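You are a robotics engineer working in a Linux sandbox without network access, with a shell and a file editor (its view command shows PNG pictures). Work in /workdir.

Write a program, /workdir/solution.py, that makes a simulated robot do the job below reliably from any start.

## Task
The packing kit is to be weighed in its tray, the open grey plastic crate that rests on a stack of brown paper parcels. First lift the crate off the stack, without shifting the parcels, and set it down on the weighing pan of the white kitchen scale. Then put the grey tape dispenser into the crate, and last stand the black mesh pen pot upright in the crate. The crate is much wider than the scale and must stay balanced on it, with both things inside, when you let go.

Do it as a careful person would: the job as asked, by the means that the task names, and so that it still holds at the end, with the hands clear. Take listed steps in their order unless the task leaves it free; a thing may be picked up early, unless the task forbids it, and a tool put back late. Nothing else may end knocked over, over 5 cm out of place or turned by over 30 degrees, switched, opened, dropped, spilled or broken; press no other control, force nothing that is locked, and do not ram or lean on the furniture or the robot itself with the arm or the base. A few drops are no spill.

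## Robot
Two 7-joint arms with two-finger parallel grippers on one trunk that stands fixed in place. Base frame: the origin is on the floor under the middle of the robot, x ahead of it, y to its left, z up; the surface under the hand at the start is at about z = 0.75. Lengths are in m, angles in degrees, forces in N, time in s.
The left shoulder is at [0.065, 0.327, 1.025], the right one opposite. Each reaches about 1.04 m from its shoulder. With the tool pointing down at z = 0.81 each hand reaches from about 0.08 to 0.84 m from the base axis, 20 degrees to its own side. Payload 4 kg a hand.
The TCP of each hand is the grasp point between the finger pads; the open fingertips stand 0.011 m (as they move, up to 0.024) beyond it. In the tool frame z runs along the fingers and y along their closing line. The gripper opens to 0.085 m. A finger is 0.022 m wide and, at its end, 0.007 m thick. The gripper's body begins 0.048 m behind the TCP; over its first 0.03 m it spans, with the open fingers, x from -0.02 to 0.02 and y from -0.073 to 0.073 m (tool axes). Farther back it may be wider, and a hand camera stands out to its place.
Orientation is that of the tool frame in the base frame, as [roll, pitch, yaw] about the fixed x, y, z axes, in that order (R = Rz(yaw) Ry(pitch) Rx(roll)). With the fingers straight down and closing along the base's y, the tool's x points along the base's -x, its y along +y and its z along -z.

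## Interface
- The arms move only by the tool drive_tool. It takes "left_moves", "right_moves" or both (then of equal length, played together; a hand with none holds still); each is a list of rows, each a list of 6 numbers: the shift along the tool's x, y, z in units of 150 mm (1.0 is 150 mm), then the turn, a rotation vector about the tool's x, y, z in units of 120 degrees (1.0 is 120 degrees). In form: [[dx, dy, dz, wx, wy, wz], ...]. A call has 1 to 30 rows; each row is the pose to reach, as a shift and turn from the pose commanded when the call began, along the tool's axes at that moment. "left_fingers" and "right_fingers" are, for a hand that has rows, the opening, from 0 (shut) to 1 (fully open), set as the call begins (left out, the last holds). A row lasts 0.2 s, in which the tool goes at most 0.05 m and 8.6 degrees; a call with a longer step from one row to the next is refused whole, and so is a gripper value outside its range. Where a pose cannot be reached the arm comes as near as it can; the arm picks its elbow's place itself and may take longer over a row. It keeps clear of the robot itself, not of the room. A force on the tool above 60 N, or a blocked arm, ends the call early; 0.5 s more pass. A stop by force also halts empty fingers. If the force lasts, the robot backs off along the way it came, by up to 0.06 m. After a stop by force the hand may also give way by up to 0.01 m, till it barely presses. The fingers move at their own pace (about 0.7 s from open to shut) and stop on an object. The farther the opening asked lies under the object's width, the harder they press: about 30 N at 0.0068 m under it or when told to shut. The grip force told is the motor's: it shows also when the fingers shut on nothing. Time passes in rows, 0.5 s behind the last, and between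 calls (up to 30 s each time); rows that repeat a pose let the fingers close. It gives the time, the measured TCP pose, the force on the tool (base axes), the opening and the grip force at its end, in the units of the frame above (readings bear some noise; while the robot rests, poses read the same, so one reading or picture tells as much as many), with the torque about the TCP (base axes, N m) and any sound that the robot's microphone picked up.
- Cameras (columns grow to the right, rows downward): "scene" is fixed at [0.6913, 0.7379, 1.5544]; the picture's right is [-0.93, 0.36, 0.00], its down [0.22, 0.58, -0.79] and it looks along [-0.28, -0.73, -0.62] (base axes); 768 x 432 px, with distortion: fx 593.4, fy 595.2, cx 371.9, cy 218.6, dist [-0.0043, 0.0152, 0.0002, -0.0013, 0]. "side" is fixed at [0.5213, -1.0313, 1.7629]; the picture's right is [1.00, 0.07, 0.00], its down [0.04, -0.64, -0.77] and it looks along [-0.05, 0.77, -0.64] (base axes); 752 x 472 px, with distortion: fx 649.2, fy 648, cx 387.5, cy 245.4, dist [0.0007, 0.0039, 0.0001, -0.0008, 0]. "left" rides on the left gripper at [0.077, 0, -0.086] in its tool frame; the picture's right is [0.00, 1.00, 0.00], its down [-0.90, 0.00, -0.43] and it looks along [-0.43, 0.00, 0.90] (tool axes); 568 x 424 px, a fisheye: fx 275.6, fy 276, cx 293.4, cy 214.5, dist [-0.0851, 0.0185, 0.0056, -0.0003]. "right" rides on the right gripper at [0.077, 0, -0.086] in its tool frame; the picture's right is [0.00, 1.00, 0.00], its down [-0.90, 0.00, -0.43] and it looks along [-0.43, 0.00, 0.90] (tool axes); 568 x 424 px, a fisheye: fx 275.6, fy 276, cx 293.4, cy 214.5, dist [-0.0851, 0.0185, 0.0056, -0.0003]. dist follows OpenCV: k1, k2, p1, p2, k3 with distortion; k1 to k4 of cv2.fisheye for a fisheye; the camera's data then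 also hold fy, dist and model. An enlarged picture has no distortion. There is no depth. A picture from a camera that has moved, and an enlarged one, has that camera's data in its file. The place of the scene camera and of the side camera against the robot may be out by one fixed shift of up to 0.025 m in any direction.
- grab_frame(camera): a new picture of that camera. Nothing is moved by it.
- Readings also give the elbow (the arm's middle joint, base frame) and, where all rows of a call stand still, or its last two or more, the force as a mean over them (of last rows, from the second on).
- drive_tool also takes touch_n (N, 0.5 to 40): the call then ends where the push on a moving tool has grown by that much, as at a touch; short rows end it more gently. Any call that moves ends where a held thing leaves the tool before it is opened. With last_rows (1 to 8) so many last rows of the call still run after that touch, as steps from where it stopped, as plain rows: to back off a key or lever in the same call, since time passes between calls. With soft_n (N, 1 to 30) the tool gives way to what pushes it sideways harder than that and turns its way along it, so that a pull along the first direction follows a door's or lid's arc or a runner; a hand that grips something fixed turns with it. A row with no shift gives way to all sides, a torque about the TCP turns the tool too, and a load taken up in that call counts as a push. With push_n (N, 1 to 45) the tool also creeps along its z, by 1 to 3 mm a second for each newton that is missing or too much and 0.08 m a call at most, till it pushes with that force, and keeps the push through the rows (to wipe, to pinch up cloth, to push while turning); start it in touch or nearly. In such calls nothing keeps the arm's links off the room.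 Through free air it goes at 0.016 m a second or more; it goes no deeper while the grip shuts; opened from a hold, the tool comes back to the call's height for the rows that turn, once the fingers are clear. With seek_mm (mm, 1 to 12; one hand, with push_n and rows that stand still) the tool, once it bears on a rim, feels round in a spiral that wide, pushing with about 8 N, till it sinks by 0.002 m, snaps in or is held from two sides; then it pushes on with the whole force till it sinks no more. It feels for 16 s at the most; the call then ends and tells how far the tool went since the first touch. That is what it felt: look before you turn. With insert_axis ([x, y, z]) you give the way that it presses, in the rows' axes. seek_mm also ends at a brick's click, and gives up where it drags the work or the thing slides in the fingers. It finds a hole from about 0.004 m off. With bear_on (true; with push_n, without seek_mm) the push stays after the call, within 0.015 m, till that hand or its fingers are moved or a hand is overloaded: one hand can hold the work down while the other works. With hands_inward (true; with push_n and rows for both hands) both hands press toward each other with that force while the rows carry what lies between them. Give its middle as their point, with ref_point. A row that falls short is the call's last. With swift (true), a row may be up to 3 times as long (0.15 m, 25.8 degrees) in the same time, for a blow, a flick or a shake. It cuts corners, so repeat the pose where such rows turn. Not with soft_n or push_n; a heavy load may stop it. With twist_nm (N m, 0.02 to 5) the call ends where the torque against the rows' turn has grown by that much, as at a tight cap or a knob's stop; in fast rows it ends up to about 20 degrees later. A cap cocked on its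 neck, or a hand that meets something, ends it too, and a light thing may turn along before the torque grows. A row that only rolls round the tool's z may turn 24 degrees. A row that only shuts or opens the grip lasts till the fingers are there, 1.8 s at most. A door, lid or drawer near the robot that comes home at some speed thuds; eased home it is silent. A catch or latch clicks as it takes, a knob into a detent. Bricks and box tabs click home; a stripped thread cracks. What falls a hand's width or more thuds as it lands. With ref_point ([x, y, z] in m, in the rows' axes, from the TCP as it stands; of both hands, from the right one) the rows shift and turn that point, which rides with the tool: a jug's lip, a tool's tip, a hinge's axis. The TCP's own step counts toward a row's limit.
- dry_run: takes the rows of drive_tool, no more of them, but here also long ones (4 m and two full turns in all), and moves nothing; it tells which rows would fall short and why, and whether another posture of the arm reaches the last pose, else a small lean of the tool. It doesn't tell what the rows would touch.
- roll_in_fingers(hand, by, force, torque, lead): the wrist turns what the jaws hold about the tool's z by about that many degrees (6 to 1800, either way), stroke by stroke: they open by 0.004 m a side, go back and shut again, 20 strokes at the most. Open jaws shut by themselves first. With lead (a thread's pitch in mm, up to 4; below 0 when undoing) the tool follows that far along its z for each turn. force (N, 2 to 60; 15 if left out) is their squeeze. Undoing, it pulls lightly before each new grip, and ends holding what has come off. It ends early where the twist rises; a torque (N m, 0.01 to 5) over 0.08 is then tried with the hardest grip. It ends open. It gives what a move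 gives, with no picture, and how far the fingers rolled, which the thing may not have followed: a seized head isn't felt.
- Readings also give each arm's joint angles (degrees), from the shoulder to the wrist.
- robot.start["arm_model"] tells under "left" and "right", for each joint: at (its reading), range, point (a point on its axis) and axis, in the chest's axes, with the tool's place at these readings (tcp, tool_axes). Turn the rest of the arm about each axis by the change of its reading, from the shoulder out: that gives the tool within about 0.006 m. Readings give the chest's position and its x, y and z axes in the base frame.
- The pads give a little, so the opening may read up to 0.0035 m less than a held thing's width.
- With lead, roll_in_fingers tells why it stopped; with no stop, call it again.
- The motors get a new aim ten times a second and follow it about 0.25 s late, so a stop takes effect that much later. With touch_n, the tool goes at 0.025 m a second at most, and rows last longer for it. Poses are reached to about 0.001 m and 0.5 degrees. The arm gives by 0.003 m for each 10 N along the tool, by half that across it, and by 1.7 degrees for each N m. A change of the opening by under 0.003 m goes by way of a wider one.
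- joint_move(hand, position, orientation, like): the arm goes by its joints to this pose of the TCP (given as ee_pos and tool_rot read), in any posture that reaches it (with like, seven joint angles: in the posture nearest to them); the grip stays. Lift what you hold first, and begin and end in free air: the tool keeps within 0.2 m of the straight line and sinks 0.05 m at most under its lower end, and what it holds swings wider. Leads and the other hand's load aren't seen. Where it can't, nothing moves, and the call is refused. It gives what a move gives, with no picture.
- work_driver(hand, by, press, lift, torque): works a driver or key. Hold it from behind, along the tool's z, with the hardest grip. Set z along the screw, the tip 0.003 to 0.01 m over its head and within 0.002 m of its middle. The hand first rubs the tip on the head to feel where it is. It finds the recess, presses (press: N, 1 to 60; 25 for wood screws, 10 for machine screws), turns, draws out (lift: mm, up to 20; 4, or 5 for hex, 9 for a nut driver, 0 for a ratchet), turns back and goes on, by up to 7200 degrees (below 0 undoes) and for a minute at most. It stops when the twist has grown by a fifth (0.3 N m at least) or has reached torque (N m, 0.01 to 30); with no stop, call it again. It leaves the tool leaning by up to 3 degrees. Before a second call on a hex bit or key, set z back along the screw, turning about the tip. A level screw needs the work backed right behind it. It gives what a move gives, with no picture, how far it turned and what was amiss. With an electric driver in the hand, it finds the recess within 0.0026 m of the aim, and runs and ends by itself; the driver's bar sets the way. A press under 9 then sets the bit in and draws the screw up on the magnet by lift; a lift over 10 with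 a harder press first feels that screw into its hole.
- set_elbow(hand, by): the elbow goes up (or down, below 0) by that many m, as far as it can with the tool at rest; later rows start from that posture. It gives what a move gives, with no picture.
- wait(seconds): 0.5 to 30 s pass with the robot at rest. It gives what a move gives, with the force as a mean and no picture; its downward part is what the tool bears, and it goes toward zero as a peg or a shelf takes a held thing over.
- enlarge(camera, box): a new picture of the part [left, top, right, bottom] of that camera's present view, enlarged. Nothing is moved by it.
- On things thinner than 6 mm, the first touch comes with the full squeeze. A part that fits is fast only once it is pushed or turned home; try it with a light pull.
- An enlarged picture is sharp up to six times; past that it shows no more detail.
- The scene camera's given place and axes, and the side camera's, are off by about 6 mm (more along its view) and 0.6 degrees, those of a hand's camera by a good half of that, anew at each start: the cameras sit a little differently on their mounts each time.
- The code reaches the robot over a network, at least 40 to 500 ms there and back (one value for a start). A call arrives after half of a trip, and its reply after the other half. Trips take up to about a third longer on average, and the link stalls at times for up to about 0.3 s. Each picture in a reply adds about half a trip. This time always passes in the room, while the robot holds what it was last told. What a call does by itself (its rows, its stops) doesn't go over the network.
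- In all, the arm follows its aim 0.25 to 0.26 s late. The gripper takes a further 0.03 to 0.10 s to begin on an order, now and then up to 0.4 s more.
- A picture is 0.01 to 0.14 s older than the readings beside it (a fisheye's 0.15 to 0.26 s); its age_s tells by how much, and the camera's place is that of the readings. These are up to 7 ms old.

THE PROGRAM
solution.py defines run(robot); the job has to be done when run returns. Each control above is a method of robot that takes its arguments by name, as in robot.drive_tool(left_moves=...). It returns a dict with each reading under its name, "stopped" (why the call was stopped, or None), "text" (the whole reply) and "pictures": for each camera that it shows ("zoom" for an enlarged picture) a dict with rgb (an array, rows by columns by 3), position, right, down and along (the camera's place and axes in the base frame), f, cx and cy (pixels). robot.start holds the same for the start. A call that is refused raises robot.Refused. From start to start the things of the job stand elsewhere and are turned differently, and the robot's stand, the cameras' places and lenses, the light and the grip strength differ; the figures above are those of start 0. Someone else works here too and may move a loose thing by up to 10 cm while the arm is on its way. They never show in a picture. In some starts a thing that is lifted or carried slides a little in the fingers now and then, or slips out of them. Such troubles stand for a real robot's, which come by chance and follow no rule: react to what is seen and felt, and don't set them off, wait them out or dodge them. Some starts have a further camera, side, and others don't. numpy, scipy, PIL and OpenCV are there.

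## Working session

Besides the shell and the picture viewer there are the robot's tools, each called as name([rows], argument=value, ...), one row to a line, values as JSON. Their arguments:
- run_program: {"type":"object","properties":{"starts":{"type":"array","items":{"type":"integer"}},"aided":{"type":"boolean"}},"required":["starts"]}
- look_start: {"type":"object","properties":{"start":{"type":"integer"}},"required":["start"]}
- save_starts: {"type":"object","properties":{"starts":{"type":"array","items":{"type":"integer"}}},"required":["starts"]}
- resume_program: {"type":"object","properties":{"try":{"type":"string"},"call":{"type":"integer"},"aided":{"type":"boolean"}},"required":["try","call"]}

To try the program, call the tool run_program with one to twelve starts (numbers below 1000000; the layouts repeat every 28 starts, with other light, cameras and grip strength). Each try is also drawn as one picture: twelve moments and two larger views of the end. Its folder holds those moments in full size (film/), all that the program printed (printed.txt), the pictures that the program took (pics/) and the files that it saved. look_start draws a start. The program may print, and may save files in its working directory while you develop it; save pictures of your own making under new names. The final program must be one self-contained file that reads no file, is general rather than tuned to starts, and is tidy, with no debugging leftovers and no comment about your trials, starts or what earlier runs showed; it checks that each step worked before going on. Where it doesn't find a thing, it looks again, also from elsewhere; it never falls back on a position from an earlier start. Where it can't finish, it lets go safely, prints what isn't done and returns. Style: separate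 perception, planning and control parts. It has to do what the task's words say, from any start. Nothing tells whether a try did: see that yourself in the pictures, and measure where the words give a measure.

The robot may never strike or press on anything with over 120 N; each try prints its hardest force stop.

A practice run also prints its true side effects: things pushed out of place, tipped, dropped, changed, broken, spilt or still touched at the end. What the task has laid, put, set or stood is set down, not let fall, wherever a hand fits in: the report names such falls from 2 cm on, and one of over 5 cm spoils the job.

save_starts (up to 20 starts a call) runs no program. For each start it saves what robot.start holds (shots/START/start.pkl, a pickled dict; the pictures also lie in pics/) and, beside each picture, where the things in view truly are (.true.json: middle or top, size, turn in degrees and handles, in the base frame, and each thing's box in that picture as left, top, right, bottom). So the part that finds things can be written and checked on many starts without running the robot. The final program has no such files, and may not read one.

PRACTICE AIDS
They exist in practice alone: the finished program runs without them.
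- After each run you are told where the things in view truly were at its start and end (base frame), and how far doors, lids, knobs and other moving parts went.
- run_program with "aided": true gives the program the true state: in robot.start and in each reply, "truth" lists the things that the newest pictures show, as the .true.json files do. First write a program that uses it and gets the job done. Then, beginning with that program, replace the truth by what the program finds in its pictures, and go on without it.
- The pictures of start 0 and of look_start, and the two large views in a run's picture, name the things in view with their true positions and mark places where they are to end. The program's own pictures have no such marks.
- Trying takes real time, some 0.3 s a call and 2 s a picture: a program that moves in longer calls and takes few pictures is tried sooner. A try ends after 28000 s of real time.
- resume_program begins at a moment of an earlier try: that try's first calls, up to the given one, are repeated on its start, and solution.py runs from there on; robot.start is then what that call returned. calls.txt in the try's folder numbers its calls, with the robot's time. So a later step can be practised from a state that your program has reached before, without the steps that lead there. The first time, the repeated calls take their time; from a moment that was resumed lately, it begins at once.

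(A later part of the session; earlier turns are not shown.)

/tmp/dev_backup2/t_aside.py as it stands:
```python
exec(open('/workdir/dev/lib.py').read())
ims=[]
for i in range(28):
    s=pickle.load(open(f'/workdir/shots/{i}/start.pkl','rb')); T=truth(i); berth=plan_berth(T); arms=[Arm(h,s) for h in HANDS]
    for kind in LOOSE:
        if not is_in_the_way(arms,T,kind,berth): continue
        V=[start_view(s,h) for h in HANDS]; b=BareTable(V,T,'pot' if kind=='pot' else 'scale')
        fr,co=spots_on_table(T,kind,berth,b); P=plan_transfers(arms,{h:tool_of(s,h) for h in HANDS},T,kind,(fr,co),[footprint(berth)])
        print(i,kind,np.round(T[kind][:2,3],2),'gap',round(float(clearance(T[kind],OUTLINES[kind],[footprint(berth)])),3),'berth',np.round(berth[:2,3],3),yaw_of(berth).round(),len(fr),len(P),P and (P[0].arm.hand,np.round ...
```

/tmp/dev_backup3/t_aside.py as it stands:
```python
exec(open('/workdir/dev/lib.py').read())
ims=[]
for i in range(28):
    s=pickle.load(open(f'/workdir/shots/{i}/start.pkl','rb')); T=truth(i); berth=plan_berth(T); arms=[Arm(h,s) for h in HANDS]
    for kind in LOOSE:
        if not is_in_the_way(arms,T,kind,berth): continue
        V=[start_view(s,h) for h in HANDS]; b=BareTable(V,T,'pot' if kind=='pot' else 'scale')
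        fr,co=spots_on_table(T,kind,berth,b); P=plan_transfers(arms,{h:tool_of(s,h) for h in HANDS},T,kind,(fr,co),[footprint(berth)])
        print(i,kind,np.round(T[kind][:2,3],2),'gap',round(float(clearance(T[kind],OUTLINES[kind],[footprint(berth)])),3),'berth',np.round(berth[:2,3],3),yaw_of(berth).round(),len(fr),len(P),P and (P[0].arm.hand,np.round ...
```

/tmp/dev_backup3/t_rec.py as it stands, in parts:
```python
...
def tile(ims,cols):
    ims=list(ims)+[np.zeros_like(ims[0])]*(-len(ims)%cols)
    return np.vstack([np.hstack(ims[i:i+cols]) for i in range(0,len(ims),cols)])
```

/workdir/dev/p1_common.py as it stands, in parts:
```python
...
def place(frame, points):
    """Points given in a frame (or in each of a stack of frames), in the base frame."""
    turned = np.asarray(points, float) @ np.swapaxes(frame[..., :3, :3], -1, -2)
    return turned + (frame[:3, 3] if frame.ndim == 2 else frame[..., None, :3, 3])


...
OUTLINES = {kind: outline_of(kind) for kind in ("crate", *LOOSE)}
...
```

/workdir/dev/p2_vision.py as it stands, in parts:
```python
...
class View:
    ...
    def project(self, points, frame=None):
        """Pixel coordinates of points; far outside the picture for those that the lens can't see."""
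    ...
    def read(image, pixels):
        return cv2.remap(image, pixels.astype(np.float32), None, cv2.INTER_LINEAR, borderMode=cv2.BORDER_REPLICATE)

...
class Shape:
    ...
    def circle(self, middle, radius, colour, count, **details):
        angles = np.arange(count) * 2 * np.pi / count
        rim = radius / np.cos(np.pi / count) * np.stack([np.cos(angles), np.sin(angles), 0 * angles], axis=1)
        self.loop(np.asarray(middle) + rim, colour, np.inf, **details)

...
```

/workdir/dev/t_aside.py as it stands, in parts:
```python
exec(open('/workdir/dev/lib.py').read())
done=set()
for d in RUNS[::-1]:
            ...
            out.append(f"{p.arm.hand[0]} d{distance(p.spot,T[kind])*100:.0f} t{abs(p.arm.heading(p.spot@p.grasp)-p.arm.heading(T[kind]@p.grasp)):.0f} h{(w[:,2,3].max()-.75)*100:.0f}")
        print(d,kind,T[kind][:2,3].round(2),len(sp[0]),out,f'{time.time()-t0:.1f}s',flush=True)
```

```bash
cd /workdir/dev; python3 - <<'E'
s=open('t_aside.py').read()
s=s.replace("done=set()","done=set(); ims=[]").replace("        print(d,kind,","""        if P and len(ims)<8 and i in (4,24,22,20,2,0):
            b=sc.clutter; v=V[-1]; im=cv2.remap(v.picture['rgb'][...,::-1].copy(),v.project(b.grid).astype(np.float32),None,cv2.INTER_LINEAR); im[b.room>0,1]=np.minimum(255,im[b.room>0,1].astype(int)+70)
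            im=cv2.resize(im,None,fx=3,fy=3); pix=lambda q:(int((q[1]-b.ys[0])*600),int((q[0]-b.xs[0])*600))
            for f,c in ((T[kind],(0,0,255)),(P[0].spot,(255,0,0))):
                for q in place(f,OUTLINES[kind][:,:3]): cv2.circle(im,pix(q),1,c,-1)
            for q in place(berth,OUTLINES['crate'][:,:3]): cv2.circle(im,pix(q),1,(0,255,255),-1)
            x,y=pix(T[kind][:3,3]); ims.append(np.pad(im,((150,150),(150,150),(0,0)))[y:y+300,x:x+300])
        print(d,kind,""")+"cv2.imwrite('/tmp/o.png',tile(ims,4))\n"
open('/tmp/g.py','w').write(s)
E
python3 /tmp/g.py >/dev/null
```

```text
(no output)
```

View /tmp/o.png

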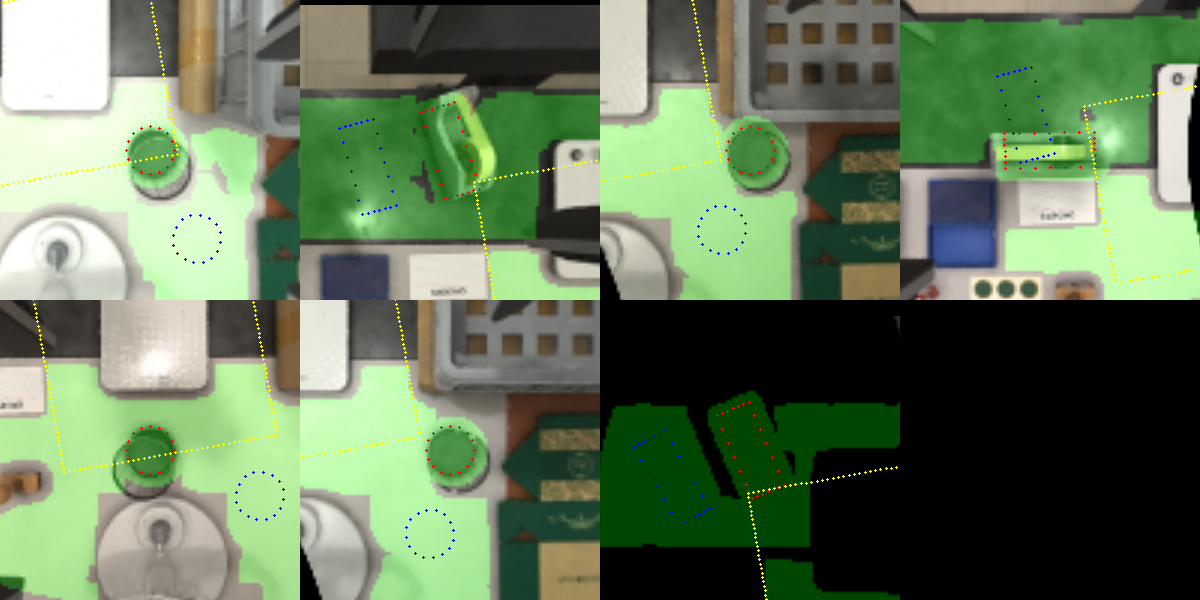

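```bash
cd /workdir; ls; ls dev; wc -l dev/p*.py; cat dev/build.sh; cat dev/sab.sh
```

```text
dev
pics
runs
shots
solution.py
start0
brief.sh
build.sh
calls.py
cam.py
ed.py
exp1.py
exp_mesh.py
f_dispenser.png
f_pot.png
hook.py
lib.py
lylib.py
meshlib.py
mk_lying.py
p1_common.py
p2_vision.py
p3_planning.py
p4_control.py
p5_job.py
rec.py
s1.png
s2.png
sab.py
sab.sh
sheet.py
summ.py
t_a.py
t_aside.py
t_b.py
t_bare.py
t_c.py
t_crate.py
t_d.py
t_dims.py
t_disp.py
t_dist.py
t_e.py
t_false.py
t_fan.py
t_lying.py
t_mask.py
t_mesh.py
t_pick.py
t_pot.py
t_rec.py
t_start.py
t_survey.py
xlib.py
   237 dev/p1_common.py
   844 dev/p2_vision.py
   409 dev/p3_planning.py
   360 dev/p4_control.py
   232 dev/p5_job.py
  2082 total
#!/bin/bash
# usage: build.sh final|dev|<exp file>
cd /workdir/dev
case $1 in
 final) cat p1_common.py p2_vision.py p3_planning.py p4_control.py p5_job.py > ../solution.py;;
 dev) cat p1_common.py p2_vision.py p3_planning.py p4_control.py p5_job.py hook.py > ../solution.py;;
 *) cat p1_common.py p4_control.py $1 hook.py > ../solution.py;;
esac
python3 -c "import ast;ast.parse(open('/workdir/solution.py').read())" && wc -l ../solution.py
#!/bin/bash
# usage: sab.sh "dict(pot=2,dispenser=1,crate=0,seed=0)"
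cd /workdir/dev; ./build.sh dev >/dev/null; sed "s/__DROPS__/$1/" sab.py >> ../solution.py; sed -i 's/looks=14/looks=5/' ../solution.py; python3 -c "import ast;ast.parse(open('/workdir/solution.py').read())"; echo built
```

```bash
cd /workdir/dev; cat p1_common.py p3_planning.py
```

```text
"""Weigh the packing kit: crate onto the scale, then dispenser and pen pot into the crate.

Parts: dimensions and geometry, perception, planning, control, and the job itself.
A pose is a 4 x 4 matrix in the base frame. A thing's own frame has its origin in the
middle of its underside, z up.
"""
from collections import Counter, deque
from contextlib import suppress
from dataclasses import dataclass, replace
from functools import lru_cache
from itertools import islice, product

import cv2
import numpy as np
from scipy.optimize import minimize
from scipy.spatial.transform import Rotation

# ======================================================================================
# Dimensions (m) and geometry
# ======================================================================================

HANDS = ("left", "right")
OTHER = {"left": "right", "right": "left"}
LOOSE = ("dispenser", "pot")
TABLE_Z = 0.75
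FULL_OPENING = 0.085
CAMERA_PLACE = np.array([0.077, 0.0, -0.086])   # in the tool frame

CRATE_SIZE = np.array([0.30, 0.36, 0.12])    # the handles are in the walls at +y and -y
CRATE_WALL = 0.010
CRATE_FLOOR = 0.012
HOLES_OFFSET = -0.003                        # of the grid of holes in its floor, along x
STACK_SIZE = np.array([0.28, 0.40, 0.11])
SCALE_SIZE = np.array([0.22, 0.17, 0.018])   # the display and the button are at -x
PAN_MIDDLE = np.array([0.018, 0.0, 0.018])
PAN_SIZE = np.array([0.14, 0.146])
BUTTON_MIDDLE = np.array([-0.086, -0.055, 0.021])
BUTTON_RADIUS = 0.009
DISPENSER_SIZE = np.array([0.15, 0.058, 0.072])   # the roll is at +x
POT_RADIUS = 0.04
POT_HEIGHT = 0.098
POT_BAND = 0.0085                            # of plain metal, round its mouth and its foot
FAN_FOOT_RADIUS = 0.106
LEVEL_WITHIN = 4.0                           # degrees

X, Y, Z = np.eye(3)


class Setback(Exception):
    """Something went otherwise than planned, so the job has to look again."""


def pose(position=(0.0, 0.0, 0.0), rotation=None):
    result = np.eye(4)
    result[:3, 3] = position
    if rotation is not None:
        result[:3, :3] = rotation
    return result


def turn(axis, degrees):
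    """The pose that turns about an axis through the origin."""
    return pose(rotation=Rotation.from_rotvec(np.radians(degrees) * np.asarray(axis)).as_matrix())


def level_pose(x, y, z, yaw=0.0):
    return pose((x, y, z)) @ turn(Z, yaw)


def shifted(frame, offset):
    return pose(offset) @ frame


def over(frame, height):
    return shifted(frame, (height - frame[2, 3]) * Z)


def nudged(frame, change):
    """The frame shifted and turned about its own origin by a 6-vector in base axes (m, rad)."""
    return pose(frame[:3, 3] + change[:3], Rotation.from_rotvec(change[3:]).as_matrix() @ frame[:3, :3])


def place(frame, points):
    """Points given in a frame (or in each of a stack of frames), in the base frame."""
    turned = np.asarray(points, float) @ np.swapaxes(frame[..., :3, :3], -1, -2)
    return turned + (frame[:3, 3] if frame.ndim == 2 else frame[..., None, :3, 3])


def local(frame, points):
    return (np.asarray(points, float) - frame[:3, 3]) @ frame[:3, :3]


def yaw_of(frame):
    return np.degrees(np.arctan2(frame[1, 0], frame[0, 0]))


def tilt_of(frame):
    return np.degrees(np.arccos(np.clip(frame[2, 2], -1.0, 1.0)))


def distance(a, b):
    return float(np.linalg.norm(a[:3, 3] - b[:3, 3]))


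def angle_between(a, b):
    return float(np.degrees(Rotation.from_matrix(a[:3, :3].T @ b[:3, :3]).magnitude()))


def wrap(degrees):
    return (degrees + 180.0) % 360.0 - 180.0


def unit(vectors):
    vectors = np.asarray(vectors, float)
    return vectors / (np.linalg.norm(vectors, axis=-1, keepdims=True) + 1e-12)


@dataclass
class Solid:
    """A box, or a cylinder along its own z, given by its middle's pose and its half sizes."""
    frame: np.ndarray
    half: np.ndarray
    round: bool = False

    def gap(self, points):
        """The signed distance of points from the surface."""
        inner = np.abs(local(self.frame, points))
        if self.round:
            beyond = np.stack([np.hypot(inner[..., 0], inner[..., 1]) - self.half[0],
                               inner[..., 2] - self.half[2]], axis=-1)
        else:
            beyond = inner - self.half
        return np.linalg.norm(np.maximum(beyond, 0.0), axis=-1) + np.minimum(beyond.max(axis=-1), 0.0)

    def hides(self, points, eye):
        """Whether the bounding box lies between the eye and each point."""
        start = local(self.frame, eye)
        ray = local(self.frame, points) - start
        ray = np.where(np.abs(ray) < 1e-9, 1e-9, ray)
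        first, second = (-self.half - start) / ray, (self.half - start) / ray
        enter, leave = np.minimum(first, second).max(axis=-1), np.maximum(first, second).min(axis=-1)
        return (enter < leave) & (leave > 0.0) & (enter < 1.0 - 0.004 / np.linalg.norm(ray, axis=-1))


def block(frame, size, offset=(0.0, 0.0, 0.0), round=False):
    """A solid whose underside's middle lies at an offset in the frame."""
    half = np.asarray(size, float) / 2
    return Solid(frame @ pose(np.asarray(offset) + half[2] * Z), half, round)


TABLE = block(pose((0.0, 0.0, TABLE_Z - 1.0)), (4.0, 4.0, 1.0))
CLUTTER = block(pose((0.0, 0.0, TABLE_Z)), (4.0, 4.0, 0.10))    # where small unknown things may stand


def solids_of(kind, frame):
    """The room that a thing takes up."""
    if kind == "crate":
        depth, length, height = CRATE_SIZE
        return ([block(frame, (depth, length, CRATE_FLOOR))]
                + [block(frame, (CRATE_WALL, length, height), side * (depth - CRATE_WALL) / 2 * X) for side in (-1, 1)]
                + [block(frame, (depth, CRATE_WALL, height), side * (length - CRATE_WALL) / 2 * Y) for side in (-1, 1)])
    if kind == "pot":
        return [block(frame, (2 * POT_RADIUS, 2 * POT_RADIUS, POT_HEIGHT), round=True)]
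    if kind == "fan":
        head = frame @ pose((0.0, 0.0, 0.265)) @ turn(Y, 90)
        return [block(frame, (2 * FAN_FOOT_RADIUS, 2 * FAN_FOOT_RADIUS, 0.02), round=True),
                block(frame, (0.16, 0.07, 0.06)),
                block(frame, (0.07, 0.07, 0.25), round=True),
                block(head, (0.27, 0.27, 0.10), -0.08 * Z, round=True),
                block(head, (0.12, 0.12, 0.12), round=True)]
    return [block(frame, {"stack": STACK_SIZE, "scale": SCALE_SIZE, "dispenser": DISPENSER_SIZE}[kind])]


def obstacles(things, without=()):
    return [solid for kind, frame in things.items() if kind not in without for solid in solids_of(kind, frame)]


def outline_of(kind):
    """Points round a thing in its own frame, as balls (x, y, z, radius) of no size."""
    if kind == "pot":
        angles = np.radians(np.arange(0, 360, 22.5))
        ring, heights = POT_RADIUS * np.stack([np.cos(angles), np.sin(angles)], axis=1), (0.0, POT_HEIGHT)
    else:
        size, count = (CRATE_SIZE, 40) if kind == "crate" else (DISPENSER_SIZE, 6)
        corners = np.array([(1, 1), (-1, 1), (-1, -1), (1, -1)]) * size[:2] / 2
        ring = np.linspace(corners, np.roll(corners, -1, axis=0), count, endpoint=False).reshape(-1, 2)
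        heights = (0.0, size[2])
    return np.array([(x, y, z, 0.0) for x, y in ring for z in heights])


OUTLINES = {kind: outline_of(kind) for kind in ("crate", *LOOSE)}


def middles_of(kind, frames):
    return place(frames, OUTLINES[kind][:, :3]).mean(axis=-2)


def is_lying(frame):
    return tilt_of(frame) > 45.0


def postures(kind):
    """The ways in which a thing can rest on the plane z = 0: upright first, then on its sides."""
    if kind == "pot":
        return [np.eye(4), pose((-POT_HEIGHT / 2, 0.0, POT_RADIUS)) @ turn(Y, 90)]
    if kind == "dispenser":
        return [np.eye(4)] + [pose((0.0, 0.0, DISPENSER_SIZE[1] / 2)) @ turn(X, roll) @ pose(-DISPENSER_SIZE * Z / 2)
                              for roll in (90, -90)]
    return [np.eye(4)]


def displacement(kind, before, after):
    """How far the farthest part of a thing has gone; the pot's turning about its own axis doesn't count."""
    points = [(0.0, 0.0, 0.0), POT_HEIGHT * Z] if kind == "pot" else [(0.07, 0.0, 0.0), (-0.07, 0.0, 0.05)]
    return float(np.linalg.norm(place(before, points) - place(after, points), axis=1).max())


def hand_solid(tool):
    """The room that a whole hand takes up."""
    return block(tool, (0.2, 0.2, 0.4), (0.01, 0.0, -0.375), round=True)


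def hand_balls(opening):
    """Balls (x, y, z, radius) in the tool frame that cover a hand, its camera and its wrist."""
    tip = 0.024 - 0.013 * (opening / FULL_OPENING) ** 2
    balls = [(0.080, 0.0, -0.095, 0.026), (0.050, 0.0, -0.125, 0.025), (0.060, 0.0, -0.185, 0.035),
             (-0.045, 0.0, -0.140, 0.025), (0.0, 0.0, -0.080, 0.030)]
    balls += [(0.0, 0.0, z, 0.047) for z in (-0.12, -0.17, -0.22, -0.27, -0.32)]
    for side in (-1, 1):
        pad = side * (opening / 2 + 0.004)
        balls += [(x, pad, tip - back, 0.004) for x in (-0.007, 0.007) for back in (0.004, 0.019, 0.034)]
        balls += [(0.0, pad + side * 0.008, tip - 0.040, 0.012),
                  (0.0, side * (0.020 + 0.38 * opening), tip - 0.062, 0.019),
                  (0.0, side * (0.042 + 0.12 * opening), -0.075, 0.021)]
    return np.array(balls)


# ======================================================================================
# Planning: goals, grasps, spots, lookouts and routes
# ======================================================================================

DOWN = turn(Y, 180)                                         # the tool pointing down, closing along y
BACK_OFF = pose((0.0, 0.0, -0.075))                         # from a grasp to where the hand waits and looks
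WALL_BACK_OFF = pose((0.0, 0.0, -0.05))                     # the same for the crate's walls

# Steps from row to row (m).
FREE, LADEN, CAREFUL, GUARDED, CREEPING = 0.035, 0.025, 0.012, 0.005, 0.002
AMPLE_GAP = 0.025


def clearance(frames, balls, solids):
    """For each frame, the least gap between the balls that ride on it and the solids."""
    points = place(frames, balls[:, :3])
    return np.min([(solid.gap(points) - balls[:, 3]).min(axis=-1) for solid in solids], axis=0)


def crowding(gaps, least, ample):
    """A cost that is nothing for an ample gap and endless for one below the least."""
    return np.where(gaps < least, np.inf, 4.0 * (np.maximum(ample - gaps, 0.0) / (ample - least)) ** 2)


def button_gap(scale, crates):
    """How far the scale's button stays outside the crate's underside."""
    inner = np.einsum("...i,...ij->...j", place(scale, BUTTON_MIDDLE) - crates[..., :3, 3], crates[..., :3, :2])
    return (np.abs(inner) - CRATE_SIZE[:2] / 2).max(axis=-1) - BUTTON_RADIUS


def crate_is_on_pan(things):
    crate, scale = things["crate"], things["scale"]
    offset = np.abs(local(scale, crate[:3, 3]) - PAN_MIDDLE)
    return bool(tilt_of(crate) < LEVEL_WITHIN and offset[2] < 0.008 and np.all(offset[:2] < PAN_SIZE / 2 - 0.005)
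                and button_gap(scale, crate) > -0.003)


def is_in_crate(things, kind):
    outline = local(things["crate"], place(things[kind], OUTLINES[kind][:, :3]))
    return bool(np.all(np.abs(outline[:, :2]) < CRATE_SIZE[:2] / 2) and abs(outline[:, 2].min() - CRATE_FLOOR) < 0.012
                and (kind != "pot" or tilt_of(things[kind]) < 10.0))


def plan_berth(things):
    """The crate's pose nearest the pan's middle that leaves the button and the parcels untouched."""
    scale = things["scale"]
    ticks = np.arange(-0.06, 0.061, 0.002)
    offsets = np.array([(x, y, 0.0) for x in ticks for y in ticks if np.hypot(x, y) < 0.065])
    yaws = np.arange(-25.0, 25.1)
    square_on = 180.0 * round(yaw_of(things["crate"]) / 180.0)
    berths = arrayed([turn(Z, square_on + yaw) for yaw in yaws], place(scale, PAN_MIDDLE + offsets))
    costs = (np.linalg.norm(offsets, axis=1) + 0.00005 * np.abs(yaws)[:, None]).ravel()
    order = np.argsort(costs)
    order = order[button_gap(scale, berths[order]) >= 0.006]
    fixtures = obstacles(things, without=("crate", "scale", *LOOSE))
    for batch in np.array_split(order, len(order) // 500 + 1):
        free = batch[clearance(berths[batch], OUTLINES["crate"], fixtures) >= 0.009]
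        if len(free):
            return berths[free[0]]
    raise Setback("there is no room for the crate on the scale")


def rim_grasp(azimuth, radius, height, lean):
    """The tool pinching a rim, leaning along it; at a steep lean, only with the ends of its fingers."""
    crossing = pose((-0.009 * np.sin(np.radians(lean)), radius, height))
    return turn(Z, azimuth) @ crossing @ turn(Y, -lean) @ DOWN @ pose((0.004 if abs(lean) <= 45 else -0.011) * Z)


def girth_grasps():
    """The tool with the lying pot's whole width between its fingers, and the palm clear of it."""
    grasps = np.array([pose(height * Z) @ turn(Z, azimuth) @ turn(Y, 90 + lean) @ pose(-0.005 * Z)
                       for azimuth in range(-36, 37, 12) for height in (0.015, 0.03, 0.05, 0.07, 0.085)
                       for lean in range(-45, 61, 15)])
    return grasps[clearance(grasps, hand_balls(FULL_OPENING), solids_of("pot", np.eye(4))) > 0.002]


def both_ways(grasps):
    return np.array([grasp @ turn(Z, roll) for grasp in grasps for roll in (0, 180)])


@dataclass
class Hold:
    """A way of holding a thing."""
    kind: str
    grasps: np.ndarray      # tool poses in the thing's frame
    opening: float          # of the fingers on the way in
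    widths: tuple           # the openings that show a proper hold
    touch: float            # N that tell a hand that the thing meets its support
    leeway: float           # how much higher than planned that may happen
    back_off: np.ndarray    # from the grasp to where the hand waits and looks


BY_THE_WALLS = Hold("crate", both_ways([rim_grasp(azimuth, (CRATE_SIZE[1] - CRATE_WALL) / 2, CRATE_SIZE[2], lean)
                                        for azimuth in (0, 180) for lean in range(-30, 31, 10)]),
                    opening=0.034, widths=(0.005, 0.022), touch=4.0, leeway=0.008, back_off=WALL_BACK_OFF)
BY_THE_BODY = Hold("dispenser", both_ways([pose((0.0, 0.0, 0.031)) @ DOWN]
                                          + [pose((0.005, 0.0, 0.036)) @ turn(X, roll) @ DOWN for roll in (-90, 90)]),
                   opening=FULL_OPENING, widths=(0.045, 0.078), touch=4.0, leeway=0.025, back_off=BACK_OFF)
# If the dispenser slides down between the fingers, they may catch its roll; it then hangs this much lower.
BY_THE_ROLL, ROLL_SLIDE = replace(BY_THE_BODY, widths=(0.012, 0.026)), 0.044
BY_THE_RIM = Hold("pot", both_ways([rim_grasp(azimuth, POT_RADIUS - 0.002, POT_HEIGHT, lean)
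                                    for lean in range(-60, 61, 15)
                                    for azimuth in range(0, 360, 30 if abs(lean) < 45 else 15)]),
                  opening=0.040, widths=(0.002, 0.020), touch=2.5, leeway=0.025, back_off=BACK_OFF)
BY_THE_GIRTH = Hold("pot", both_ways(girth_grasps()),
                    opening=FULL_OPENING, widths=(0.068, 0.083), touch=2.5, leeway=0.025, back_off=BACK_OFF)
< truncated lines 344-381 >
...ls):
        """The angle between the tool and the forearm, with the elbow at its highest."""
        wrists = self._wrists(tools)
        reach, outward = np.linalg.norm(wrists, axis=-1, keepdims=True), unit(wrists)
        along = np.clip((self.forearm ** 2 + reach ** 2 - self.upper_arm ** 2) / (2 * self.forearm * reach), -1.0, 1.0)
        forearms = along * outward - np.sqrt(1.0 - along ** 2) * unit(Z - outward[..., 2:] * outward)
        return np.degrees(np.arccos(np.clip(np.sum(forearms * tools[..., :3, 2], axis=-1), -1.0, 1.0)))

    def strain(self, tools):
        """A cost that grows toward the arm's limits and is endless beyond them."""
        lean, _, twist = self._angles(tools)
        lean, reach = np.linalg.norm(lean, axis=-1), np.linalg.norm(self._wrists(tools), axis=-1)
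        return (crowding(self.span - reach, 0.0, 0.06) + crowding(reach, 0.26, 0.34) + (lean / 35.0) ** 2
                + crowding(np.minimum(twist + 45.0, 290.0 - twist), 0.0, 60.0) + np.where(lean > 65.0, np.inf, 0.0)
                + crowding(110.0 - self._bend(tools), 0.0, 12.0))

    def line(self, start, goal, step):
        """The poses, row by row, from one tool pose to another, turning the way that the wrist can."""
        leans, headings, _ = self._angles(np.array([start, goal]))
        turning = np.linalg.norm(leans[1] - leans[0]) + abs(headings[1] - headings[0])
        count = int(np.ceil(max(distance(start, goal) / step, turning / min(7.0, 250.0 * step + 1.0), 1.0)))
        shares = np.arange(1, count + 1)[:, None] / count
        path = np.tile(np.eye(4), (count, 1, 1))
        path[:, :3, 3] = start[:3, 3] + shares * (goal[:3, 3] - start[:3, 3])
        swing = Rotation.from_rotvec(leans[0] + shares * (leans[1] - leans[0]), degrees=True)
        spin = Rotation.from_rotvec((headings[0] + shares * (headings[1] - headings[0])) * Z, degrees=True)
        path[:, :3, :3] = (swing * spin).as_matrix() @ DOWN[:3, :3]
        return path

    def _raised(self, tool, height, back):
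        """The tool at a height at least, drawn toward the shoulder as far as asked or needed."""
        tool = shifted(tool, max(height - tool[2, 3], 0.0) * Z)
        wrist = self._wrists(tool)
        room = np.sqrt(max((self.span - 0.002) ** 2 - wrist[2] ** 2, 0.0))
        return shifted(tool, -max(np.linalg.norm(wrist[:2]) - room, back) * unit(wrist * (1, 1, 0)))

    def route(self, start, goal, balls, solids, step, clutter=CLUTTER, snug=AMPLE_GAP):
        """The lowest and straightest free way up, across and down for the balls that ride on the tool, or None.

        It keeps an ample gap on the way across; next to a start that is closer to something, down to a snug one.
        """
        def room(tools):
            return clearance(np.asarray(tools), balls, [*solids, TABLE]).min()

        def is_free(tools):
            wanted = first_gap - 0.002 + 0.3 * np.linalg.norm(tools[:, :2, 3] - start[:2, 3], axis=1)
            return (clearance(tools, balls, [TABLE, clutter]).min() >= AMPLE_GAP
                    and np.all(clearance(tools, balls, solids) >= np.clip(wanted, snug, AMPLE_GAP)))

        @lru_cache(None)
        def turning_point(end, height, back):
            tool = self._raised((start, goal)[end], height, back)
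            return tool if is_free(tool[None]) else None

        first_gap = clearance(start, balls, solids)
        heights, backs = np.arange(min(start[2, 3], goal[2, 3]), 1.3, 0.015), (0.0, 0.06, 0.15)
        for height, *back in sorted(product(heights, backs, backs), key=lambda way: np.dot(way, (1.0, 0.5, 0.5))):
            over_start, over_goal = (turning_point(end, height, back[end]) for end in (0, 1))
            if over_start is None or over_goal is None:
                continue
            across = self.line(over_start, over_goal, step)
            if not is_free(across) or np.isinf(self.strain(across)).any():
                continue
            up, down = self.line(start, over_start, 0.6 * step), self.line(over_goal, goal, CAREFUL)
            if all(room(leg) >= min(room([end]), 0.008) - 0.002 for leg, end in ((up, start), (down, goal))):
                return np.concatenate([up, [over_start], across, [over_goal], down])
        return None

    def lookouts(self, tool, target, solids, screens, eyes_used):
        """Tool poses from which the camera sees round a point, the best first and none like an earlier one."""
        sideways = unit(np.cross(target - self.shoulder, Z))
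        sights = [far * unit((aside, 0.0, 1.0)) for far in (0.30, 0.36, 0.42) for aside in (-0.22, -0.7)]
        tools = np.array([pose(target) @ turn(sideways, lean) @ turn(Z, heading) @ DOWN @ pose(-CAMERA_PLACE - sight)
                          for lean, heading, sight in product((0, 15, 30), range(0, 360, 30), sights)])
        tools = tools[np.isfinite(self.strain(tools))]
        eyes = place(tools, CAMERA_PLACE[None])[:, 0]
        points = patch_around(target)
        hidden = [np.any([screen.hides(points, eye) for screen in [*screens, TABLE]], axis=0).mean() for eye in eyes]
        gaps = clearance(tools, hand_balls(FULL_OPENING), [*solids, CLUTTER])
        # With the upper arm upright, the first and the third joint wind up against each other.
        off_upright = np.linalg.norm(self._wrists(tools) - self.upper_arm * Z, axis=1) - self.forearm
        costs = (self.strain(tools) + crowding(gaps, 0.03, 0.06) + crowding(off_upright, 0.0, 0.06)
                 + 6.0 * np.array(hidden) + np.linalg.norm(tools[:, :3, 3] - tool[:3, 3], axis=1) / 0.3
                 + np.abs(self.heading(tools) - self.heading(tool)) / 150.0 + 6.0 * (1.0 - unit(eyes - target)[:, 2]))
        for eye in eyes_used:
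            costs += 6.0 * np.exp(-(np.linalg.norm(eyes - eye, axis=1) / 0.08) ** 2)
        return tools[ranked(costs)]

    def grasp_costs(self, tools, opening, solids):
        """What speaks against having the hand at each of these poses, and backed off from it."""
        costs = np.maximum(self.strain(tools), self.strain(shifted(tools, 0.15 * Z)).clip(max=6.0))
        costs[np.isinf(self.strain(tools @ BACK_OFF))] = np.inf
        usable, balls = np.isfinite(costs), hand_balls(opening)
        if usable.any():
            gaps = np.minimum(clearance(tools[usable], balls, solids), clearance(tools[usable] @ BACK_OFF, balls, solids))
            costs[usable] += crowding(gaps, 0.005, 0.03) + crowding(clearance(tools[usable], balls, [TABLE]), 0.003, 0.004)
        return costs


def ranked(costs):
    """The indices of the finite costs, the least first."""
    order = np.argsort(costs)
    return order[np.isfinite(costs[order])]


def arrayed(attitudes, points):
    """Every attitude at every point."""
    frames = np.repeat(np.asarray(attitudes), len(points), axis=0)
    frames[:, :3, 3] += np.tile(points, (len(attitudes), 1))
    return frames


def wall_grasps(arm, crate, berth):
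    """The grasps on the crate's wall at this arm's side that serve for the whole way, the best first."""
    grasps = BY_THE_WALLS.grasps
    grasps = grasps[arm.side * ((crate @ grasps)[:, 1, 3] - crate[1, 3]) > 0]
    stations = (crate @ grasps @ WALL_BACK_OFF, lifted(berth) @ grasps)
    costs = sum(arm.strain(tools) + np.abs(arm.heading(tools)) / 20.0 for tools in stations)
    return grasps[ranked(costs)]


def part_way(start, goal, share):
    turning = Rotation.from_matrix(goal[:3, :3] @ start[:3, :3].T).as_rotvec()
    return nudged(start, share * np.concatenate([goal[:3, 3] - start[:3, 3], turning]))


def thing_line(start, goal, step):
    """A carried thing's poses, row by row, from one pose to another."""
    count = int((distance(start, goal) + 0.0035 * angle_between(start, goal)) / step) + 1
    return np.array([part_way(start, goal, row / count) for row in range(1, count + 1)])


def lifted(crate):
    """The crate level, clear of the parcels and no lower than any part of its underside is now."""
    highest = crate[2, 3] + np.abs(crate[2, :2]) @ CRATE_SIZE[:2] / 2
    return level_pose(*crate[:2, 3], max(highest, TABLE_Z + STACK_SIZE[2] + 0.03), yaw_of(crate))


def footprint(berth):
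    """The room that the crate takes up in its berth, down to the table."""
    return block(berth, CRATE_SIZE + 0.1 * Z, -0.05 * Z)


def pick_options(arms, things, hold):
    """Each (cost, arm, grasp) by which a loose thing can be taken where it is, the best first."""
    solids, options = obstacles(things, without=(hold.kind,)), []
    for arm in arms:
        costs = arm.grasp_costs(things[hold.kind] @ hold.grasps, hold.opening, solids)
        options += [(costs[index], arm, hold.grasps[index]) for index in ranked(costs)]
    return sorted(options, key=lambda option: option[0])


def is_in_the_way(arms, things, kind, berth):
    """Whether a loose thing lies in the crate's berth, or so near that it couldn't be taken from there."""
    if is_in_crate(things, kind):
        return False
    options = pick_options(arms, {**things, "crate": berth}, USUAL_HOLD[kind])
    return clearance(things[kind], OUTLINES[kind], [footprint(berth)]) < 0.02 or not options or options[0][0] > 5.0


def ways_to_move(things, kind):
    """Each hold for a loose thing, with the posture in which to set it down. A lying pot is stood up if it can be."""
    upright, nearest = np.eye(4), max(postures(kind), key=lambda posture: posture[2, :3] @ things[kind][2, :3])
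    if kind == "pot" and is_lying(nearest):
        return [(BY_THE_RIM, upright), (BY_THE_GIRTH, upright), (BY_THE_GIRTH, nearest), (BY_THE_RIM, nearest)]
    return [(USUAL_HOLD[kind], nearest)]


def setting_attitudes(kind, posture):
    return [turn(Z, yaw) @ posture for yaw in range(0, 360, 15 if kind == "dispenser" else 30)]


def best_spots(frames, costs):
    order = ranked(costs)[:900]
    return frames[order], costs[order]


def spots_in_crate(things, kind, posture):
    """Places on the crate's floor with their costs: best over the pan, each thing toward its own end."""
    crate = things["crate"]
    wanted = place(things["scale"], PAN_MIDDLE) + {"dispenser": -0.04, "pot": 0.06}[kind] * Y
    floor = list(product(np.arange(-0.105, 0.11, 0.015), np.arange(-0.135, 0.14, 0.015), [CRATE_FLOOR]))
    frames = arrayed(setting_attitudes(kind, posture), place(crate, floor))
    around = solids_of("crate", crate)[1:] + obstacles(things, without=(kind, "crate", "scale"))
    return best_spots(frames, np.linalg.norm((middles_of(kind, frames) - wanted)[:, :2], axis=1) / 0.03
                      + crowding(clearance(frames, OUTLINES[kind], around), 0.012, 0.03))


def spots_on_table(arms, things, kind, posture, berth, bare, within):
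    """Places on the bare table near a thing, out of the crate's way and easy to take it from, with their costs."""
    here, points = middles_of(kind, things[kind]), bare.points(0.05)
    frames = arrayed(setting_attitudes(kind, posture), points[np.linalg.norm((points - here)[:, :2], axis=1) < within])
    room = bare.room_at(place(frames, OUTLINES[kind][:, :3])).min(axis=1)
    frames, room = frames[room > 0.012], room[room > 0.012]
    around = [*obstacles(things, without=(kind,)), footprint(berth)]
    costs = (np.linalg.norm(middles_of(kind, frames) - here, axis=1) / 0.1 + crowding(room, 0.012, 0.03)
             + crowding(clearance(frames, OUTLINES[kind], around), 0.035, 0.06))
    if kind == "pot" and is_lying(posture):
        pinches = BY_THE_RIM.grasps[np.abs((posture @ BY_THE_RIM.grasps)[:, 2, 2] + np.sqrt(0.5)) < 0.01]
        costs += np.min([arm.grasp_costs(frames @ pinch, BY_THE_RIM.opening, around)
                         for arm in arms for pinch in pinches], axis=0)
    return best_spots(frames, costs)


@dataclass
class Transfer:
    """A way for one hand to move a loose thing."""
    arm: Arm
    hold: Hold
    grasp: np.ndarray    # the tool in the thing's frame
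    spot: np.ndarray     # where the thing is to rest
    cost: float


def laden_way(arm, hold, grasp, start, spot, solids, clutter):
    """The tool's way with a loose thing to just over a spot on the table, or over the crate's rim; or None."""
    load = OUTLINES[hold.kind].copy()
    load[:, :3] = local(grasp, load[:, :3])
    on_table = place(spot, OUTLINES[hold.kind][:, :3])[:, 2].min() < TABLE_Z + 0.01
    return arm.route(start, shifted(spot, (0.03 if on_table else 0.125) * Z) @ grasp,
                     np.vstack([hand_balls(hold.opening), load]), solids, LADEN, clutter, snug=0.006)


def plan_transfers(arms, tools, scene, hold, spots, tried, kept_free=()):
    """Ways to take a loose thing to one of the spots: the best first, low ones and untried ones by choice."""
    (frames, spot_costs), frame = spots, scene.things[hold.kind]
    solids, plans = scene.solids(without=(hold.kind,)), []
    for pick_cost, arm, grasp in pick_options(arms, scene.things, hold)[:30] if len(frames) else []:
        taking, setting = arm.heading(frame @ grasp), arm.heading(frames @ grasp)
        costs = (pick_cost + spot_costs + arm.grasp_costs(frames @ grasp, hold.opening, [*solids, *kept_free])
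                 + np.abs(setting - taking) / 120.0 + abs(taking - arm.heading(tools[arm.hand])) / 240.0
                 + 2.0 * sum(angle_between(frame @ grasp, tool) < 25.0 for tool in tried))
        # Of each turning, only the best spot counts.
        order = ranked(costs)
        order = order[np.sort(np.unique(np.round(setting[order]), return_index=True)[1])]
        plans += [Transfer(arm, hold, grasp, frames[index], costs[index]) for index in order[:6]]
    plans = sorted(plans, key=lambda plan: plan.cost)[:14]
    for plan in plans:
        way = laden_way(plan.arm, hold, plan.grasp, frame @ plan.grasp, plan.spot, solids, scene.clutter)
        plan.cost += np.inf if way is None else (way @ np.linalg.inv(plan.grasp))[:, 2, 3].max() / 0.03
    return [plans[index] for index in ranked(np.array([plan.cost for plan in plans]))]


def patch_around(point):
    """Points on a level square round one that is to be looked at."""
    ticks = np.linspace(-0.08, 0.08, 5)
    return point + np.array([(x, y, 0.0) for x in ticks for y in ticks])


def times_visited(point, visited):
    return sum(np.linalg.norm(point[:2] - earlier[:2]) < 0.05 for earlier in visited)


def next_place_to_search(views, solids, near, visited=()):
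    """The place on the table that the views have shown least, the nearer to a point the better."""
    def promise(point):
        patch = patch_around(point)
        unseen = np.all([solid.gap(patch) > 0.03 for solid in [*solids, TABLE]], axis=0).astype(float)
        for view in views:
            unseen[view.sees(patch, solids) & (np.linalg.norm(patch - view.eye, axis=1) < 0.5)] *= 0.2
        return unseen.mean() * 0.3 ** times_visited(point, visited) / (0.3 + np.linalg.norm(point[:2] - near[:2]))

    return max((np.array([x, y, TABLE_Z + 0.05]) for x in (0.35, 0.55, 0.75) for y in np.arange(-0.6, 0.61, 0.15)),
               key=promise)
```

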